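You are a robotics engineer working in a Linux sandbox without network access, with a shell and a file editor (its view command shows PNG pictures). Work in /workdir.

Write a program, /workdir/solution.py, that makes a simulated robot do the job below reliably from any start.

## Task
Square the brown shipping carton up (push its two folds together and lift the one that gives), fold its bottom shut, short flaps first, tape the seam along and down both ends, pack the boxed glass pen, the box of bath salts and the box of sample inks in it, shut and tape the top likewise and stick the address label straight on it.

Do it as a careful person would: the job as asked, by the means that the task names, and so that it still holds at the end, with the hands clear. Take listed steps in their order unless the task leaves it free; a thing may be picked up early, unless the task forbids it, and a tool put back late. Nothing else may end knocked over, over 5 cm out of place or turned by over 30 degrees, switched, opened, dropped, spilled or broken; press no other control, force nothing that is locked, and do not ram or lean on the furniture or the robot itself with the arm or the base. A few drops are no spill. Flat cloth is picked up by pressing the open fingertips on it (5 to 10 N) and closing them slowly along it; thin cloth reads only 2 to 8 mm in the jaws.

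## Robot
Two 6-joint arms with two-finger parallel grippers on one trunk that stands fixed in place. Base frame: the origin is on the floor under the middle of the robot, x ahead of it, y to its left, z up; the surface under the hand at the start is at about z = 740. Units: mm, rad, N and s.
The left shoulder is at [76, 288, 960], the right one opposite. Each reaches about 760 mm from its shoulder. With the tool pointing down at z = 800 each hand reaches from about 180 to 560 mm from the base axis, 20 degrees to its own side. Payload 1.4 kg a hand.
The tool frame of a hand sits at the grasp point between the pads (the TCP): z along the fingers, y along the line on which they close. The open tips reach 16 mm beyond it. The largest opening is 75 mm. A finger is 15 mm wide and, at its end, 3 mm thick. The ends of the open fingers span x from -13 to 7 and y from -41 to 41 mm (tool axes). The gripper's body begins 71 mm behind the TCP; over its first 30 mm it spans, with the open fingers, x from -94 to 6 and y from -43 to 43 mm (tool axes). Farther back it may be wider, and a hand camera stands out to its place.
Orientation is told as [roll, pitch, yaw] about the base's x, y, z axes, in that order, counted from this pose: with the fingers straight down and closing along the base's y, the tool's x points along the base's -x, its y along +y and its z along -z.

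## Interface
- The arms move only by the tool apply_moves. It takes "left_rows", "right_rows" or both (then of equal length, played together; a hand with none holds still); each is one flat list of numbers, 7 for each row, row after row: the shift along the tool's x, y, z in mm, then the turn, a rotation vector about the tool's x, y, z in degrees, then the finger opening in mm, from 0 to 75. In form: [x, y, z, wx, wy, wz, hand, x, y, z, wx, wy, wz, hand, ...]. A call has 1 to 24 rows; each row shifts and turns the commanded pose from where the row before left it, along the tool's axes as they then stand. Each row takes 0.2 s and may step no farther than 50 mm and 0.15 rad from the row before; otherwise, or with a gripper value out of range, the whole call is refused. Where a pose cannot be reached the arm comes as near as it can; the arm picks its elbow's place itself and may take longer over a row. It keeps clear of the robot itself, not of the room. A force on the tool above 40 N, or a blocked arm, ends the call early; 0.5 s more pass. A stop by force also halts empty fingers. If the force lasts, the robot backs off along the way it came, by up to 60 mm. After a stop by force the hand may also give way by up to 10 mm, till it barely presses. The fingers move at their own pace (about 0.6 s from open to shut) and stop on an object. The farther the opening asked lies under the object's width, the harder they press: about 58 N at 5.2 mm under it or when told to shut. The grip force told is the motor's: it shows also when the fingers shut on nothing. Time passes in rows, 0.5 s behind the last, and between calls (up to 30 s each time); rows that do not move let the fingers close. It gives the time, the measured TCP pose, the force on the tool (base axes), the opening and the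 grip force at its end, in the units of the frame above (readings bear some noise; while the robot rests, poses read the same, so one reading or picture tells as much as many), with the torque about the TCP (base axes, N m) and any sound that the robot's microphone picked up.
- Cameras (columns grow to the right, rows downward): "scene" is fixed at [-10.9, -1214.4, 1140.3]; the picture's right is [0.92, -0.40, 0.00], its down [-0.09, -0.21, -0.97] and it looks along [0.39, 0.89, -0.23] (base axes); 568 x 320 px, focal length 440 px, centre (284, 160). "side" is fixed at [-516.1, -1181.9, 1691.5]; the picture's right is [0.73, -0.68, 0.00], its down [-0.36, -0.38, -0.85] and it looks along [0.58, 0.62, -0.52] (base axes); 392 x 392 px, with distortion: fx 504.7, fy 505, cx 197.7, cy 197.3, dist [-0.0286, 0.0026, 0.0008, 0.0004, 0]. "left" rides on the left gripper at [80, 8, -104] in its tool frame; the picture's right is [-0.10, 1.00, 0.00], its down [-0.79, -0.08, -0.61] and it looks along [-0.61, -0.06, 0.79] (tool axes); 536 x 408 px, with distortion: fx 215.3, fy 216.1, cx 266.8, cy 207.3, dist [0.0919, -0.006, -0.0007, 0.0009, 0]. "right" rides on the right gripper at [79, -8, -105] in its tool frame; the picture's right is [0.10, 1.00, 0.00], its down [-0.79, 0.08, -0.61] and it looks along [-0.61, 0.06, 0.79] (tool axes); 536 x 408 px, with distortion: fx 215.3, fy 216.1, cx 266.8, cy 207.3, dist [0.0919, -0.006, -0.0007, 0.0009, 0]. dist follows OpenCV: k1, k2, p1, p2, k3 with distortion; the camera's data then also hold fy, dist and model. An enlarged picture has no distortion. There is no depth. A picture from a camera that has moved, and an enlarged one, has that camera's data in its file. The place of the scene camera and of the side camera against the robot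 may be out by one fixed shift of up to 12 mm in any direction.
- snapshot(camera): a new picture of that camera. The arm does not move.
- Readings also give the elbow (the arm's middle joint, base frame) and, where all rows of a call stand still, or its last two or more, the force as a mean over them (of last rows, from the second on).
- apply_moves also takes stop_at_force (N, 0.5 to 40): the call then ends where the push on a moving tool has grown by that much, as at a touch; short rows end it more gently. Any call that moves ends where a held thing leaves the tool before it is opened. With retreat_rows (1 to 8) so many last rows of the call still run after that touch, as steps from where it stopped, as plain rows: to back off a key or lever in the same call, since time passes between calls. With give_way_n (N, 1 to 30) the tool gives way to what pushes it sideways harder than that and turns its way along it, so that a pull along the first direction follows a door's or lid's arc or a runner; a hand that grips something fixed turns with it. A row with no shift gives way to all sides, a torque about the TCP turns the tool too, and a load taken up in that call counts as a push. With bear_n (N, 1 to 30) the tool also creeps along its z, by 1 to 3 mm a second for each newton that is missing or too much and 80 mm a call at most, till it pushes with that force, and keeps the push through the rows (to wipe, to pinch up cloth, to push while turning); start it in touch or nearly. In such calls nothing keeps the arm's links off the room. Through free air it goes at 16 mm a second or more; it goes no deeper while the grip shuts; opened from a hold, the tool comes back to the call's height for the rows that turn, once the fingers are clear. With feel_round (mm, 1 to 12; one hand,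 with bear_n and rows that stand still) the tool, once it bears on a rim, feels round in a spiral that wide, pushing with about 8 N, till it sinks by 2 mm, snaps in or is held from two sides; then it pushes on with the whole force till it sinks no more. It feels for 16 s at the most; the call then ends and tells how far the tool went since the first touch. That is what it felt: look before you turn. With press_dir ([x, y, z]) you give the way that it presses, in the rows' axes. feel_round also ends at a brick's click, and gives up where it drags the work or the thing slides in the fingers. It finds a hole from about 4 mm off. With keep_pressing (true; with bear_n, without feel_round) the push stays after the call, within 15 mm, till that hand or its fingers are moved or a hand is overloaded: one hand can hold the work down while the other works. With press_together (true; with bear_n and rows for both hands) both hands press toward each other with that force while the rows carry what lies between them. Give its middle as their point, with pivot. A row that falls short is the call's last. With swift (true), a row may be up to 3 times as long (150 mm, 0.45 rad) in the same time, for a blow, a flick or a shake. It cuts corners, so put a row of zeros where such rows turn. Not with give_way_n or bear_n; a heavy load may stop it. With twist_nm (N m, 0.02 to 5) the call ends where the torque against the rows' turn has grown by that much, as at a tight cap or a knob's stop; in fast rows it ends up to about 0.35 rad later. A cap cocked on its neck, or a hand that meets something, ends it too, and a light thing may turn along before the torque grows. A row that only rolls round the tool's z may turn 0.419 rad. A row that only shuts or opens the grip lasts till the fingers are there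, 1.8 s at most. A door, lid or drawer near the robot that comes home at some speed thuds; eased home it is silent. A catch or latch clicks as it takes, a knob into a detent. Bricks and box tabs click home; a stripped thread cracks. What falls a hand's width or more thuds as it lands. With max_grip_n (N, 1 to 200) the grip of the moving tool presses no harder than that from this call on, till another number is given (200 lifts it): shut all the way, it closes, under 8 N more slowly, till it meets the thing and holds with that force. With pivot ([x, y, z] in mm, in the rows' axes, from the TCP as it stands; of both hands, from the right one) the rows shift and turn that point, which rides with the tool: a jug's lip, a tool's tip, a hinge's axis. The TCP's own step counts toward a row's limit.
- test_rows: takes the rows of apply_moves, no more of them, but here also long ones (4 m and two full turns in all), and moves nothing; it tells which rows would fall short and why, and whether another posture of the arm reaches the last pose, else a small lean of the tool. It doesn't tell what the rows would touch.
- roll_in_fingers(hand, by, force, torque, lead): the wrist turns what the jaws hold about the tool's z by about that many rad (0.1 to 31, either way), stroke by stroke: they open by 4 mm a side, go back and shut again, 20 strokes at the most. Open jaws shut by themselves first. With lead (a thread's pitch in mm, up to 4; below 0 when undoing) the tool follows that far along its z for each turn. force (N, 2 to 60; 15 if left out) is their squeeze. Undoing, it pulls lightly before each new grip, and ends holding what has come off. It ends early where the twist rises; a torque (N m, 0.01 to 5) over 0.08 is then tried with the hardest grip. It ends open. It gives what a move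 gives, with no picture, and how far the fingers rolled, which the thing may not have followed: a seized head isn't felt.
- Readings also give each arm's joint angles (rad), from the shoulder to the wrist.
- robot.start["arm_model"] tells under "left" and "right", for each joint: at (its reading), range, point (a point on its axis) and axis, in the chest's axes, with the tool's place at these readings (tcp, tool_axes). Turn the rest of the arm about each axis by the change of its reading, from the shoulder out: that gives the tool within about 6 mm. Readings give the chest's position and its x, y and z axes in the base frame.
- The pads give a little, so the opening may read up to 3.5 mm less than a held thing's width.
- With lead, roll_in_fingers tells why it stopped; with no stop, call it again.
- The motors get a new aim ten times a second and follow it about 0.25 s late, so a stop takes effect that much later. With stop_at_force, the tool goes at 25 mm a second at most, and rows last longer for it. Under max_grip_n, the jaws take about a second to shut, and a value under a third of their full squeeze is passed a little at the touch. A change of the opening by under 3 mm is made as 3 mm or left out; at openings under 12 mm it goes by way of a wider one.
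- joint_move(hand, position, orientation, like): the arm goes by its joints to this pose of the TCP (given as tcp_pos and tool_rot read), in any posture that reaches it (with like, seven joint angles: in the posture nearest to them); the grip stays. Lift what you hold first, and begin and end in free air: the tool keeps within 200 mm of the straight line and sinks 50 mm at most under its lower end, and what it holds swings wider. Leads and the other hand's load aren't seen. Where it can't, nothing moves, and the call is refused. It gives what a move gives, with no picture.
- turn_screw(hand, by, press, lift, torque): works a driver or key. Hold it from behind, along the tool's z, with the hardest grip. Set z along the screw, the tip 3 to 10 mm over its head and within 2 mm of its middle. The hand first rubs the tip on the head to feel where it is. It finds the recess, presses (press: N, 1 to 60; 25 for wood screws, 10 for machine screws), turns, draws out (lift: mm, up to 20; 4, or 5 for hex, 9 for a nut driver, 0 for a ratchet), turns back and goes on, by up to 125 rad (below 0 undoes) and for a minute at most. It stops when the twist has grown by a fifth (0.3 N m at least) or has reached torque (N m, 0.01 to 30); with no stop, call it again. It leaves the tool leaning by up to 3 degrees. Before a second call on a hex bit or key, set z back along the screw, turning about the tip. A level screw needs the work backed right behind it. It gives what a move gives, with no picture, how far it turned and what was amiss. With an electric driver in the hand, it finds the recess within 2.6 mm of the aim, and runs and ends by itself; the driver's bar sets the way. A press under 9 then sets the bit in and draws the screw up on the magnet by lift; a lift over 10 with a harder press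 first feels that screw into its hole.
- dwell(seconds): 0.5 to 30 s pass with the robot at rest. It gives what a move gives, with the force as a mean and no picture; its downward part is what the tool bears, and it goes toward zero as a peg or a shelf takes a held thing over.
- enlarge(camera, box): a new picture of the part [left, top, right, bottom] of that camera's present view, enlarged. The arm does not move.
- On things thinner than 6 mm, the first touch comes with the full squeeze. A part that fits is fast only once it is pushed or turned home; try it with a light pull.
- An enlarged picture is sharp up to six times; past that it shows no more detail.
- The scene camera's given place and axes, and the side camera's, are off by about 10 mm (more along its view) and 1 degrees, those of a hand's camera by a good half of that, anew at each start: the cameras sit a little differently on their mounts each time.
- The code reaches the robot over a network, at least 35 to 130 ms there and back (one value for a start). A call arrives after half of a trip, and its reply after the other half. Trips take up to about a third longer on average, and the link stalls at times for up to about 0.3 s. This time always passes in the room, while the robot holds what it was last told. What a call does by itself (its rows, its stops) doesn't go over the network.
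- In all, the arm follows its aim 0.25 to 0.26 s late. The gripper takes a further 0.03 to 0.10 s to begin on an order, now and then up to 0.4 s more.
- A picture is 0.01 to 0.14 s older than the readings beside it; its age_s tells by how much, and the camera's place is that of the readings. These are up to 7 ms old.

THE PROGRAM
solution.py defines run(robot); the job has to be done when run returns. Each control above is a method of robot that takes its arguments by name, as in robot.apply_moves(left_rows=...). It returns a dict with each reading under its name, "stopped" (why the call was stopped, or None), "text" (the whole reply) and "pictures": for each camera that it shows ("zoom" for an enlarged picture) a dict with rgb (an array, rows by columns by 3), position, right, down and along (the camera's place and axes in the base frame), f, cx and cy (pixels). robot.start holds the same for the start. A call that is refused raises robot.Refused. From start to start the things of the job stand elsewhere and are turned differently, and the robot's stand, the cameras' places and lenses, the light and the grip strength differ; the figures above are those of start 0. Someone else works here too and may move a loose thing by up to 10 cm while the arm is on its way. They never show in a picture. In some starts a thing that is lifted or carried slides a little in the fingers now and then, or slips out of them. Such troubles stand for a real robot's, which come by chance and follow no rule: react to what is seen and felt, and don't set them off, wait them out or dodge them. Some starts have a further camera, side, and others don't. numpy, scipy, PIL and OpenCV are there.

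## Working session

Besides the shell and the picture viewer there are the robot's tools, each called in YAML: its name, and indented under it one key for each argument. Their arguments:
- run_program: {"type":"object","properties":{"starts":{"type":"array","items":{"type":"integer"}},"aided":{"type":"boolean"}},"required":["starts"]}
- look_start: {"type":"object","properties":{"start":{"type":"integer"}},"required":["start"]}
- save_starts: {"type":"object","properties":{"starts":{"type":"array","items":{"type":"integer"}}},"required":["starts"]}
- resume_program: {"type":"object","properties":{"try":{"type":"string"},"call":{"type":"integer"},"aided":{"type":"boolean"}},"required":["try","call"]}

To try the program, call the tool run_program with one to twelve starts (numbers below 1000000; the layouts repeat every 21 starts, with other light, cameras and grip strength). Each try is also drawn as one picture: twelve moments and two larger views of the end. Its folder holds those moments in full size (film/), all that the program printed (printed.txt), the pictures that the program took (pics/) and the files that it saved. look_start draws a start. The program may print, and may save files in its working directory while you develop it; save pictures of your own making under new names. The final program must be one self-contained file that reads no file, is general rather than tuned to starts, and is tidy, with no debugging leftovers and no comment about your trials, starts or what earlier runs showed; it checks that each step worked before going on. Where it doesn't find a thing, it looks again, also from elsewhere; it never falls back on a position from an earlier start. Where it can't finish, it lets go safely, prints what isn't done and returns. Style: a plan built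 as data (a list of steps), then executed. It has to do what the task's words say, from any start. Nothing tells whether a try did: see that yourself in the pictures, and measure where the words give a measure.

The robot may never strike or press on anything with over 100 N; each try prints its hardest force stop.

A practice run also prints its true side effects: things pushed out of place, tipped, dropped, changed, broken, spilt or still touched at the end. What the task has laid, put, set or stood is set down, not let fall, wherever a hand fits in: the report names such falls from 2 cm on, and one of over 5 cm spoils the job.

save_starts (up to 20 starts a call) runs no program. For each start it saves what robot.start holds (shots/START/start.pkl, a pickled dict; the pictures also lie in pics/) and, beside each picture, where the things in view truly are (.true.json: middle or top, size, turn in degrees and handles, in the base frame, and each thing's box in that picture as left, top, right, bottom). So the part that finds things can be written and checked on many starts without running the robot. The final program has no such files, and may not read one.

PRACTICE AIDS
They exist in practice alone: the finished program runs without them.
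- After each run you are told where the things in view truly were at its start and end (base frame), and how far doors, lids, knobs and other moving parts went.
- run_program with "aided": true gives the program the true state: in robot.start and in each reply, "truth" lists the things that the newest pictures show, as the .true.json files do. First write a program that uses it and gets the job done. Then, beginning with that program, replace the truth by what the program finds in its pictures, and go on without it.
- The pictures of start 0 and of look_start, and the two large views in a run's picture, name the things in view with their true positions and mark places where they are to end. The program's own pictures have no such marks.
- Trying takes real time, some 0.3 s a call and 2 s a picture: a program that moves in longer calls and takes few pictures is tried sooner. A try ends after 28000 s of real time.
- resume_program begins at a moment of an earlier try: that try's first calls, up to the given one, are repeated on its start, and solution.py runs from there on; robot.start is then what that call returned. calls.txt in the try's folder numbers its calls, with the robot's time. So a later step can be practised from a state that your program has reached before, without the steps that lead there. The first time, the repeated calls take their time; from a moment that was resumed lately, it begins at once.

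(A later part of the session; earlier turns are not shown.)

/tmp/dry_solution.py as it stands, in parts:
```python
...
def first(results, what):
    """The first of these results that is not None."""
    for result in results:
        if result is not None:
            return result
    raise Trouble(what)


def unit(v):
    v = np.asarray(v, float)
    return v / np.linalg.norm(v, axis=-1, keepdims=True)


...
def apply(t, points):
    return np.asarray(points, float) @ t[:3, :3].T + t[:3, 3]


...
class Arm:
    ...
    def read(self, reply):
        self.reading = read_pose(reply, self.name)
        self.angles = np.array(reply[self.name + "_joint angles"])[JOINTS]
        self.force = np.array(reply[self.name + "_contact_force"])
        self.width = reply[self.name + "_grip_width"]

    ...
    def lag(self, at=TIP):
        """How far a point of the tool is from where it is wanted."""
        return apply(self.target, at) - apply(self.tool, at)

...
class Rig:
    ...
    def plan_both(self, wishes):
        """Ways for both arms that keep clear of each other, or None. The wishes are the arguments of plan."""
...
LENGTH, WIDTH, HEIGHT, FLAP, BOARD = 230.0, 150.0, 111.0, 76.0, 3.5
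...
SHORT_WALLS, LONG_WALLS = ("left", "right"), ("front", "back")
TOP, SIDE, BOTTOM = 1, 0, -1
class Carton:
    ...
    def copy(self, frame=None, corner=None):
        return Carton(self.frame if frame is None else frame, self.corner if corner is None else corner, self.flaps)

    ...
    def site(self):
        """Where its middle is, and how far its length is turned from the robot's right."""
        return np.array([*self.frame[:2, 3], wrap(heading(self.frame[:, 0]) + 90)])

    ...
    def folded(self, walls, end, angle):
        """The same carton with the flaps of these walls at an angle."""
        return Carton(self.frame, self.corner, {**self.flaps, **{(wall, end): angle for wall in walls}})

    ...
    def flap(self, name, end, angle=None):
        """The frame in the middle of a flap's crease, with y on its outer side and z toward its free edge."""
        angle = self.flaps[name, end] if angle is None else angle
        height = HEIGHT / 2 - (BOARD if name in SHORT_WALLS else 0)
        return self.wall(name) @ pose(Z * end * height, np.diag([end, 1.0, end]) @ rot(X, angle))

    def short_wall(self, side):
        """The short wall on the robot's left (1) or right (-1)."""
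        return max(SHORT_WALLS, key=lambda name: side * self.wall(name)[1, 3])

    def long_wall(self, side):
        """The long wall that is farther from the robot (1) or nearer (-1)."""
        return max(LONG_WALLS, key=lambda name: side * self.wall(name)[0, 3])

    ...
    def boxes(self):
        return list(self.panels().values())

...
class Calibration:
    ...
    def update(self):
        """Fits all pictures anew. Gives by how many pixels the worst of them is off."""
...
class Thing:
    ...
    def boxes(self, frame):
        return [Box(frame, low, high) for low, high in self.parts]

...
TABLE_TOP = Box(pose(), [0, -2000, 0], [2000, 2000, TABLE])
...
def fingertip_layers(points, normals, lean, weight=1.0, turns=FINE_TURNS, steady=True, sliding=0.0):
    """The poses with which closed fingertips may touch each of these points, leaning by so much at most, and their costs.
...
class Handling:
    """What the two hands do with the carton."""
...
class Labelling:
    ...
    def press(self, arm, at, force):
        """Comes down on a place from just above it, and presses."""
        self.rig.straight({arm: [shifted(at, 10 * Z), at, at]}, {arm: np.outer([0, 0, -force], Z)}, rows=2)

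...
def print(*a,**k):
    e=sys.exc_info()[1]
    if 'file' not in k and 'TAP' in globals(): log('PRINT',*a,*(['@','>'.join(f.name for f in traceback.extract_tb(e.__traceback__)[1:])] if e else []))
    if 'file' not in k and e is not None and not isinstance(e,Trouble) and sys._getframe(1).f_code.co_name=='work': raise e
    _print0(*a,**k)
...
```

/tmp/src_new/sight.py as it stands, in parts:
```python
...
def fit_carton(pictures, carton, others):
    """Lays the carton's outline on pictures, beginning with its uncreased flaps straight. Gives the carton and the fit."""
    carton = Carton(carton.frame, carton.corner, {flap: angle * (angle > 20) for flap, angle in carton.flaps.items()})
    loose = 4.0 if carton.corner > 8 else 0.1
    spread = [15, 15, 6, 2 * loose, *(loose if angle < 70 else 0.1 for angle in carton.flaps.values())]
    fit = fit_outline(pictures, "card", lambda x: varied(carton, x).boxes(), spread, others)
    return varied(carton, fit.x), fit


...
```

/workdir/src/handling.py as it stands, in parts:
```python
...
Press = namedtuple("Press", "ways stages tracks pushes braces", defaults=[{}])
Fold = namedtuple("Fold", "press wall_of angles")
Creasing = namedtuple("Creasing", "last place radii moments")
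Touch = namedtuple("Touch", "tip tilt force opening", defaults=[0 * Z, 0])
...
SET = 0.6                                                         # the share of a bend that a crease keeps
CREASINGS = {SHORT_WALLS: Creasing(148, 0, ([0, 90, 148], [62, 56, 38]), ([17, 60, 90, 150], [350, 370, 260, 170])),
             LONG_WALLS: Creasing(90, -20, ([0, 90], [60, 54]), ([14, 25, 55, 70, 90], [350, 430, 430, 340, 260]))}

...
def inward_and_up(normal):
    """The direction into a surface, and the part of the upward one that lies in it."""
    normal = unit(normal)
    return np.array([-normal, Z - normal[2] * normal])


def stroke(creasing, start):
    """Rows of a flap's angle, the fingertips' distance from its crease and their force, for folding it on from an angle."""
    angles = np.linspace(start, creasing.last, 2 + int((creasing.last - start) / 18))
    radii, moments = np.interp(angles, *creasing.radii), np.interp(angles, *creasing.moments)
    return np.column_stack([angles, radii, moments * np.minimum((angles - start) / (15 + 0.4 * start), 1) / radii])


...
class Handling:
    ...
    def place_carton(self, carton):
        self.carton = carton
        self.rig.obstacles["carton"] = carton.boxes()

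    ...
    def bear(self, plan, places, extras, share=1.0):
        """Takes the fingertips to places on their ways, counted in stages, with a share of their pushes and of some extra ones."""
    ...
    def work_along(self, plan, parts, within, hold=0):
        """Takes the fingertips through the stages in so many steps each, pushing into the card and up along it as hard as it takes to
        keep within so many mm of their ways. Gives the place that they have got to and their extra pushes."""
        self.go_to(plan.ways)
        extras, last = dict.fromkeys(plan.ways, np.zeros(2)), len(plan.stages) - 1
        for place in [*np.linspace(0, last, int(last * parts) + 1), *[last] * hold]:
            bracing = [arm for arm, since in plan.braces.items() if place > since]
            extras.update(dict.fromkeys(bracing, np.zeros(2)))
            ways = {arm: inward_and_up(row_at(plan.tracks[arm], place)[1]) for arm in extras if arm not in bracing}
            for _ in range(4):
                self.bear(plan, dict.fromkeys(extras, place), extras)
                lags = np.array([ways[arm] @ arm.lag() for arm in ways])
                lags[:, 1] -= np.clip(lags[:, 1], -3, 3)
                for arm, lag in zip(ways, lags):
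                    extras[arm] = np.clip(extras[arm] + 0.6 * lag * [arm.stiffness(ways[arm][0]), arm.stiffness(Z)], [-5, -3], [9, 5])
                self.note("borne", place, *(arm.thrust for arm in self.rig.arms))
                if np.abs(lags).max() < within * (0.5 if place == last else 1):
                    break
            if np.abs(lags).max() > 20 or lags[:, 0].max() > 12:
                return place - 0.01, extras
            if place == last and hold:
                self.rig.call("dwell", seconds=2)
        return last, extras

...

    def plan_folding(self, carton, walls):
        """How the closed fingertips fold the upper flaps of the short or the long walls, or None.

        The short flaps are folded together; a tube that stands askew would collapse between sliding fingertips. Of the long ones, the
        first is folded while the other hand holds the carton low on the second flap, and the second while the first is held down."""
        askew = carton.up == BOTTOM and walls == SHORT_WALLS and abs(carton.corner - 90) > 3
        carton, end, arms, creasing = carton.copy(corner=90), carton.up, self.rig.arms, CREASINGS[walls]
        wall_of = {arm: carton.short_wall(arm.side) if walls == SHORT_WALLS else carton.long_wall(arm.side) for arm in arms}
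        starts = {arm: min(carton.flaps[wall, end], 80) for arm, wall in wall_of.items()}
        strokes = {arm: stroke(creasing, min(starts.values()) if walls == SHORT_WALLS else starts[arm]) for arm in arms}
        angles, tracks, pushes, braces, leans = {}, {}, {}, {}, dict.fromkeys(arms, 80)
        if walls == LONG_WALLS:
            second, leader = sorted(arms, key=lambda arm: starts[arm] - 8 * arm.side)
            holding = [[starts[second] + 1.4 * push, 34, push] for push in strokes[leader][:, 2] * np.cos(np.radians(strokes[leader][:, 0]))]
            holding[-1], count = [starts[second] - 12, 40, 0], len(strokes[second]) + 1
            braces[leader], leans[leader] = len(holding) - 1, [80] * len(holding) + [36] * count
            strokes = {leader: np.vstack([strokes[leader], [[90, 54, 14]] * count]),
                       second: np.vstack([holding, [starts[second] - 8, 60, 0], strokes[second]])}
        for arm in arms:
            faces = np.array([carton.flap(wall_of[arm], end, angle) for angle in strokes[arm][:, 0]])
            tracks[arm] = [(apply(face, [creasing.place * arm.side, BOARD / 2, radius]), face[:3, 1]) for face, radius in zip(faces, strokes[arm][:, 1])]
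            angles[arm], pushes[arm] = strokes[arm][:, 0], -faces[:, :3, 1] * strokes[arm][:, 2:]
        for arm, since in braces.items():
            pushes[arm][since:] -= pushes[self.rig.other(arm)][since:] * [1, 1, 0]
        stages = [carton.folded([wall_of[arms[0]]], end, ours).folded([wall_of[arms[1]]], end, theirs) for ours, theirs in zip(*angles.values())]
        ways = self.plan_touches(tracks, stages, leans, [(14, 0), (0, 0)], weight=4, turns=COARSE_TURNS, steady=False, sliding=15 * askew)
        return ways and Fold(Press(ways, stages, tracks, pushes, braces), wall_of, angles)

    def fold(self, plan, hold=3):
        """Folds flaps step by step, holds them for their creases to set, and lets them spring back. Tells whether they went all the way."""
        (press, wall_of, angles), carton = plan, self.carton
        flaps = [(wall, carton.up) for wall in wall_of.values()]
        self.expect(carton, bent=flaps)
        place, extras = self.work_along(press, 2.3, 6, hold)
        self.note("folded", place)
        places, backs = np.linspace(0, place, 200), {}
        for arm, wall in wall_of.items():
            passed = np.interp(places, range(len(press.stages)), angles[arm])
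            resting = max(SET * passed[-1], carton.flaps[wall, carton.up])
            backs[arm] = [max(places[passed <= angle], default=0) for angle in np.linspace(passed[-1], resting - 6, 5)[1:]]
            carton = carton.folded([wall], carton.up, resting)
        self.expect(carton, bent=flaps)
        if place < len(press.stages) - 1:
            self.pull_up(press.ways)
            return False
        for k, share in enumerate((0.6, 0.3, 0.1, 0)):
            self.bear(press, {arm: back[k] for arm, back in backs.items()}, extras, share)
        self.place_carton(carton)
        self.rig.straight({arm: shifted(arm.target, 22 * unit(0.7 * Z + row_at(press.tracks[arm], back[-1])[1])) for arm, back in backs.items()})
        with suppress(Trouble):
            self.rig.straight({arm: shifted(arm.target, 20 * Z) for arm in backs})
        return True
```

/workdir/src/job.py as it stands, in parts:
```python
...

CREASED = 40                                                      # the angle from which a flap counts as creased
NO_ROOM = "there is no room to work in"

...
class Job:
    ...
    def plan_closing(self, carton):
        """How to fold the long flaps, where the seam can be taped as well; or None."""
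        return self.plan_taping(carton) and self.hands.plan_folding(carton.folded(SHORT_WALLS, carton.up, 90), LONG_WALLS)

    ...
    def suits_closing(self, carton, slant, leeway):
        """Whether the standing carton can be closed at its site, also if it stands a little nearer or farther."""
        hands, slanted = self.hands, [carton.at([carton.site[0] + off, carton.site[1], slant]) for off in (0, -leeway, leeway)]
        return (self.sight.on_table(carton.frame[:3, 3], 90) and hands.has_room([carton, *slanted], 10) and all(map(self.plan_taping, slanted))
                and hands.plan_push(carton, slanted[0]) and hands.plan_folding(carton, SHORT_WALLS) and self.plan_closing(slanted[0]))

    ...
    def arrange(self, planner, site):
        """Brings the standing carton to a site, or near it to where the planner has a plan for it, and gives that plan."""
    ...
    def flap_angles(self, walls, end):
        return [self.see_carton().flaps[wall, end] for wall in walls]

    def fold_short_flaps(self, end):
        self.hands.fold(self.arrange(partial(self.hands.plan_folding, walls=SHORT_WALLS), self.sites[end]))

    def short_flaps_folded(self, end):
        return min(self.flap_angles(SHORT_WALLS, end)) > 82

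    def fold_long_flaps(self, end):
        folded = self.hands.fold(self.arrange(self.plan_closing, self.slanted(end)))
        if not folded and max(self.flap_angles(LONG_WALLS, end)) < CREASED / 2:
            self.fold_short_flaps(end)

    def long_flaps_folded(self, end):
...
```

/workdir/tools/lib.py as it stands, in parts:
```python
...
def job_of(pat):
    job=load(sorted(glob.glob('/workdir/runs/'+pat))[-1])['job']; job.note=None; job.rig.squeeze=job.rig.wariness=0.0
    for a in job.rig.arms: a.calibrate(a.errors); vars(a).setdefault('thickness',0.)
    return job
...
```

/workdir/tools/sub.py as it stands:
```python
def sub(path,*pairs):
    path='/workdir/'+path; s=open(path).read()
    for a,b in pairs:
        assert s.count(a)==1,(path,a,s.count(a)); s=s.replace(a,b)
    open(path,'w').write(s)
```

```bash
cd /workdir && cat > /tmp/e.py <<'EOF'
exec(open('/workdir/tools/sub.py').read())
sub('src/handling.py',
('Fold = namedtuple("Fold", "press wall_of angles")\nCreasing = namedtuple("Creasing", "last place radii moments")',
 'Fold = namedtuple("Fold", "press wall_of sense angles")\nCreasing = namedtuple("Creasing", "walls sense lean last place radii moments")'),
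('''CREASINGS = {SHORT_WALLS: Creasing(148, 0, ([0, 90, 148], [62, 56, 38]), ([17, 60, 90, 150], [350, 370, 260, 170])),
             LONG_WALLS: Creasing(90, -20, ([0, 90], [60, 54]), ([14, 25, 55, 70, 90], [350, 430, 430, 340, 260]))}''',
'''SHORT_FOLD = Creasing(SHORT_WALLS, 1, 80, 148, 0, ([0, 90, 148], [62, 56, 38]), ([17, 60, 90, 150], [350, 370, 260, 170]))
LONG_FOLD = Creasing(LONG_WALLS, 1, 80, 90, -20, ([0, 90], [60, 54]), ([14, 25, 55, 70, 90], [350, 430, 430, 340, 260]))
SPREADING = Creasing(LONG_WALLS, -1, 90, 20, 0, ([0, 20], [62, 62]), ([14, 25], [350, 430]))'''),
('''    """The direction into a surface, and the part of the upward one that lies in it."""
    normal = unit(normal)
    return np.array([-normal, Z - normal[2] * normal])''',
'''    """The direction into a surface, and the one up its slope, which fades as the surface comes level."""
    normal = unit(normal)
    slope = Z - normal[2] * normal
    return np.array([-normal, slope / max(np.linalg.norm(slope), 0.5)])'''),
('''            for _ in range(4):
                self.bear(plan, dict.fromkeys(extras, place), extras)''',
'''            for _ in range(4 if place == last else 6):
                self.bear(plan, dict.fromkeys(extras, place), extras)'''),
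('''                if np.abs(lags).max() < within * (0.5 if place == last else 1):
                    break
            if np.abs(lags).max() > 20 or lags[:, 0].max() > 12:
                return place - 0.01, extras''',
'''                if np.abs(lags).max() < within / 2 if place == last else max(lags.max(), -lags[:, 1].min()) < within:
                    break
            if lags[:, 0].max() > 12 or max(np.linalg.norm(arm.lag()) for arm in ways) > 22:
                return place - 0.01, extras'''),
('''    def plan_folding(self, carton, walls):
        """How the closed fingertips fold the upper flaps of the short or the long walls, or None.
''','''    def plan_folding(self, carton, creasing):
        """How the closed fingertips fold two upper flaps, inward or outward by the sense of the creasing; or None.
'''),
('''        askew = carton.up == BOTTOM and walls == SHORT_WALLS and abs(carton.corner - 90) > 3
        carton, end, arms, creasing = carton.copy(corner=90), carton.up, self.rig.arms, CREASINGS[walls]
        wall_of = {arm: carton.short_wall(arm.side) if walls == SHORT_WALLS else carton.long_wall(arm.side) for arm in arms}
        starts = {arm: min(carton.flaps[wall, end], 80) for arm, wall in wall_of.items()}
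        strokes = {arm: stroke(creasing, min(starts.values()) if walls == SHORT_WALLS else starts[arm]) for arm in arms}
        angles, tracks, pushes, braces, leans = {}, {}, {}, {}, dict.fromkeys(arms, 80)
        if walls == LONG_WALLS:''',
'''        askew = carton.up == BOTTOM and creasing is SHORT_FOLD and abs(carton.corner - 90) > 3
        carton, end, arms, sense = carton.copy(corner=90), carton.up, self.rig.arms, creasing.sense
        wall_of = {arm: carton.short_wall(arm.side) if creasing.walls == SHORT_WALLS else carton.long_wall(arm.side) for arm in arms}
        starts = {arm: np.clip(sense * carton.flaps[wall, end], -20, 80) for arm, wall in wall_of.items()}
        strokes = {arm: stroke(creasing, starts[arm] if creasing is LONG_FOLD else min(starts.values())) for arm in arms}
        angles, tracks, pushes, braces, leans = {}, {}, {}, {}, dict.fromkeys(arms, creasing.lean)
        if creasing is LONG_FOLD:'''),
('''len(holding) - 1, [80] * len(holding) + [36] * count''','''len(holding) - 1, [creasing.lean] * len(holding) + [36] * count'''),
('''            faces = np.array([carton.flap(wall_of[arm], end, angle) for angle in strokes[arm][:, 0]])
            tracks[arm] = [(apply(face, [creasing.place * arm.side, BOARD / 2, radius]), face[:3, 1]) for face, radius in zip(faces, strokes[arm][:, 1])]
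            angles[arm], pushes[arm] = strokes[arm][:, 0], -faces[:, :3, 1] * strokes[arm][:, 2:]''',
'''            angles[arm], radii, forces = strokes[arm].T
            faces = np.array([carton.flap(wall_of[arm], end, sense * angle) for angle in angles[arm]]) @ np.diag([1, sense, 1, 1])
            tracks[arm] = [(apply(face, [creasing.place * arm.side, BOARD / 2, radius]), face[:3, 1]) for face, radius in zip(faces, radii)]
            pushes[arm] = -faces[:, :3, 1] * forces[:, None]'''),
('''        stages = [carton.folded([wall_of[arms[0]]], end, ours).folded([wall_of[arms[1]]], end, theirs) for ours, theirs in zip(*angles.values())]''',
'''        stages = [carton.folded([wall_of[arms[0]]], end, sense * ours).folded([wall_of[arms[1]]], end, sense * theirs)
                  for ours, theirs in zip(*angles.values())]'''),
('''Fold(Press(ways, stages, tracks, pushes, braces), wall_of, angles)''','''Fold(Press(ways, stages, tracks, pushes, braces), wall_of, sense, angles)'''),
('''        (press, wall_of, angles), carton = plan, self.carton''','''        (press, wall_of, sense, angles), carton = plan, self.carton'''),
('''max(SET * passed[-1], carton.flaps[wall, carton.up])''','''max(SET * passed[-1], sense * carton.flaps[wall, carton.up])'''),
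('''            carton = carton.folded([wall], carton.up, resting)''','''            carton = carton.folded([wall], carton.up, sense * resting)'''),
)
sub('src/job.py',
('carton.up, 90), LONG_WALLS)','carton.up, 90), LONG_FOLD)'),
('hands.plan_folding(carton, SHORT_WALLS)','hands.plan_folding(carton, SHORT_FOLD)'),
('''    def fold_short_flaps(self, end):
        self.hands.fold(self.arrange(partial(self.hands.plan_folding, walls=SHORT_WALLS), self.sites[end]))
''','''    def fold_short_flaps(self, end):
        """Long flaps that lean in catch the short ones while these stand upright, and are then bent out first."""
        def fold(creasing):
            return self.hands.fold(self.arrange(partial(self.hands.plan_folding, creasing=creasing), self.sites[end]))

        def upright():
            return min(self.flap_angles(SHORT_WALLS, end)) < LEANING * 3

        if (upright() and max(self.flap_angles(LONG_WALLS, end)) > LEANING) or (not fold(SHORT_FOLD) and upright()):
            fold(SPREADING)
'''),
('''CREASED = 40                                                      # the angle from which a flap counts as creased
''','''LEANING, CREASED = 4.5, 40                                        # the angles from which a flap counts as leaning in, and as creased
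'''))
sub('src/sight.py',('angle * (angle > 20) for','angle * (not -6 < angle < 20) for'))
EOF
python3 /tmp/e.py && cat > /tmp/t.py <<'EOF'
exec(open('/workdir/tools/lib.py').read())
import time
for run in ('101_start107','101_start99','101_start105','101_start122','097_start80'):
  for st in ('s17','s10'):
    job=job_of(f'{run}/ck_*_{st}.pkl')
    c=job.hands.guesses[0] if job.hands.guesses else job.hands.carton
    c=c.folded([c.long_wall(-1)],c.up,6); job.hands.place_carton(c)
    for lean in (80,90,100):
        t=time.time(); p=job.hands.plan_folding(c,SPREADING._replace(lean=lean))
        print(run,st,c.site.round(),lean,p and [(a.name[0],round(w.cost,1),w.poses[1][:3,2].round(2).tolist(),w.poses[-2][:3,2].round(2).tolist()) for a,w in p.press.ways.items()],round(time.time()-t,1))
EOF
python3 /tmp/t.py
```

```text
101_start107 s17 [ 430. -179.    4.] 80 None 0.1
101_start107 s17 [ 430. -179.    4.] 90 None 0.2
101_start107 s17 [ 430. -179.    4.] 100 None 0.3
101_start107 s10 [ 427. -167.   -1.] 80 None 0.1
101_start107 s10 [ 427. -167.   -1.] 90 [('r', np.float64(49.7), [-0.09, 0.78, -0.62], [0.01, 0.45, -0.89]), ('l', np.float64(25.1), [0.58, -0.51, -0.64], [0.78, -0.51, -0.37])] 0.3
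101_start107 s10 [ 427. -167.   -1.] 100 [('r', np.float64(46.7), [0.01, 0.45, -0.89], [0.01, 0.45, -0.89]), ('l', np.float64(36.6), [0.23, -0.79, -0.57], [0.78, -0.51, -0.37])] 0.3
101_start99 s17 [ 418. -179.    4.] 80 None 0.1
101_start99 s17 [ 418. -179.    4.] 90 None 0.2
101_start99 s17 [ 418. -179.    4.] 100 None 0.3
101_start99 s10 [ 414. -190.    3.] 80 None 0.1
101_start99 s10 [ 414. -190.    3.] 90 None 0.1
101_start99 s10 [ 414. -190.    3.] 100 [('r', np.float64(50.3), [0.01, 0.45, -0.89], [0.01, 0.45, -0.89]), ('l', np.float64(35.5), [0.23, -0.79, -0.57], [0.78, -0.51, -0.37])] 0.3
101_start105 s17 [ 394. -165.    2.] 80 [('r', np.float64(42.9), [-0.41, 0.33, -0.85], [-0.15, 0.25, -0.96]), ('l', np.float64(26.2), [0.58, -0.51, -0.64], [0.58, -0.51, -0.64])] 0.3
101_start105 s17 [ 394. -165.    2.] 90 None 0.2
101_start105 s17 [ 394. -165.    2.] 100 None 0.3
101_start105 s10 [ 394. -168.    2.] 80 None 0.1
101_start105 s10 [ 394. -168.    2.] 90 [('r', np.float64(56.0), [-0.15, 0.25, -0.96], [0.04, 0.11, -0.99]), ('l', np.float64(25.0), [0.58, -0.51, -0.64], [0.78, -0.51, -0.37])] 0.3
101_start105 s10 [ 394. -168.    2.] 100 [('r', np.float64(46.8), [0.01, 0.45, -0.89], [0.01, 0.45, -0.89]), ('l', np.float64(35.9), [0.23, -0.79, -0.57], [0.78, -0.51, -0.37])] 0.3
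101_start122 s17 [ 440. -181.    5.] 80 None 0.1
101_start122 s17 [ 440. -181.    5.] 90 [('r', np.float64(42.1), [-0.15, 0.25, -0.96], [-0.15, 0.25, -0.96]), ('l', np.float64(20.7), [0.58, -0.51, -0.64], [0.79, -0.3, -0.53])] 0.3
101_start122 s17 [ 440. -181.    5.] 100 [('r', np.float64(42.1), [-0.15, 0.25, -0.96], [-0.15, 0.25, -0.96]), ('l', np.float64(20.7), [0.58, -0.51, -0.64], [0.79, -0.3, -0.53])] 0.3
101_start122 s10 [ 402. -156.    7.] 80 None 0.1
101_start122 s10 [ 402. -156.    7.] 90 None 0.1
101_start122 s10 [ 402. -156.    7.] 100 [('r', np.float64(53.3), [0.01, 0.45, -0.89], [0.01, 0.45, -0.89]), ('l', np.float64(35.0), [0.33, -0.59, -0.74], [0.58, -0.51, -0.64])] 0.3
097_start80 s17 [ 440. -179.    3.] 80 None 0.1
097_start80 s17 [ 440. -179.    3.] 90 [('r', np.float64(40.9), [-0.15, 0.25, -0.96], [-0.15, 0.25, -0.96]), ('l', np.float64(21.4), [0.58, -0.51, -0.64], [0.79, -0.3, -0.53])] 0.3
097_start80 s17 [ 440. -179.    3.] 100 [('r', np.float64(40.9), [-0.15, 0.25, -0.96], [-0.15, 0.25, -0.96]), ('l', np.float64(21.4), [0.58, -0.51, -0.64], [0.79, -0.3, -0.53])] 0.3
097_start80 s10 [ 403. -169.    7.] 80 None 0.1
097_start80 s10 [ 403. -169.    7.] 90 None 0.1
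097_start80 s10 [ 403. -169.    7.] 100 [('r', np.float64(54.9), [0.01, 0.45, -0.89], [0.01, 0.45, -0.89]), ('l', np.float64(36.4), [0.33, -0.59, -0.74], [0.58, -0.51, -0.64])] 0.3
```

```bash
cd /workdir && cat > /tmp/t.py <<'EOF'
exec(open('/workdir/tools/lib.py').read())
import time
real=fingertip_layers
CFG={}
def plan_touches(self, tracks, stages, leans, away=((20, 0), (20, 0)), **limits):
        rows = [0, *range(len(stages)), *[-1] * (len(away) - 1)]
        offs, heights = np.array([away[0], *[(0, 0)] * len(stages), *away[1:]]).T
        wishes, touched = {}, [[TABLE_TOP, *stages[row].boxes()] for row in rows]
        for arm, track in tracks.items():
            points, normals = np.array(track)[rows].swapaxes(0, 1)
            points = points + offs[:, None] * normals + np.outer(heights, Z)
            lean = np.broadcast_to(leans[arm], len(stages))[rows, None]
            T=limits['turns']; lim={**limits,'turns':T[-arm.side*T[:,1,2]>CFG['side']],'weight':CFG['w']}
            wishes[arm] = dict(**fingertip_layers(points, normals, lean, **lim), grip=0, ignore=("carton", "table"), room=4, touched=touched)
        return self.rig.plan_both(wishes)
Handling.plan_touches=plan_touches
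jobs=[job_of(f'{run}/ck_*_{st}.pkl') for run in ('101_start107','101_start99','101_start105','101_start122','097_start80','101_start112','101_start124') for st in ('s17','s10')]
for side,w,lean,place in [(-1,4,95,0),(-1,0,95,0),(-1,1,95,0),(0.4,4,95,0),(0.6,4,95,0),(0.6,4,85,0),(0.7,4,95,0),(-1,4,95,30),(-1,4,95,-30),(-1,1,95,30),(-1,1,95,-30),(-1,1,95,60),(-1,1,95,-60)]:
    CFG.update(side=side,w=w); out=[]
    for job in jobs:
        c=job.hands.guesses[0] if job.hands.guesses else job.hands.carton
        c=c.folded([c.long_wall(-1)],c.up,6); job.hands.place_carton(c)
        p=job.hands.plan_folding(c,SPREADING._replace(lean=lean,place=place))
        out.append(int(sum(w.cost for w in p.press.ways.values())) if p else None)
    print(side,w,lean,place,out)
EOF
python3 /tmp/t.py
```

```text
-1 4 95 0 [None, 74, None, 81, None, 76, 62, 81, 62, 85, 61, None, 62, None]
-1 0 95 0 [None, 23, None, 28, None, 24, 14, 23, 12, 27, 14, None, 15, None]
-1 1 95 0 [None, 37, None, 41, None, 37, 29, 38, 28, 42, 26, None, 27, None]
0.4 4 95 0 [75, 74, 75, 81, 64, 76, 71, 81, 68, 85, 75, None, 74, None]
0.6 4 95 0 [72, 80, 72, 92, 69, 76, 76, 90, 72, 97, 77, None, 77, None]
0.6 4 85 0 [None, None, None, None, None, None, None, None, None, None, None, None, None, None]
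0.7 4 95 0 [72, 80, 72, 93, 69, 76, 76, 90, 72, 98, 77, None, 77, None]
-1 4 95 30 [None, None, None, None, None, 77, 61, None, 59, None, 54, None, 56, None]
-1 4 95 -30 [72, 65, None, 73, None, 68, 61, 77, 61, 80, 67, 85, 70, 75]
-1 1 95 30 [None, None, None, None, None, 39, 26, None, 25, None, 21, None, 23, None]
-1 1 95 -30 [None, 28, None, 32, None, 29, 27, 31, 32, 33, 30, 44, 29, 37]
-1 1 95 60 [None, None, 30, None, None, None, 27, None, 26, None, None, None, 25, None]
-1 1 95 -60 [30, 27, None, 28, None, 29, 32, 27, 35, 27, 30, 39, 29, 29]
```

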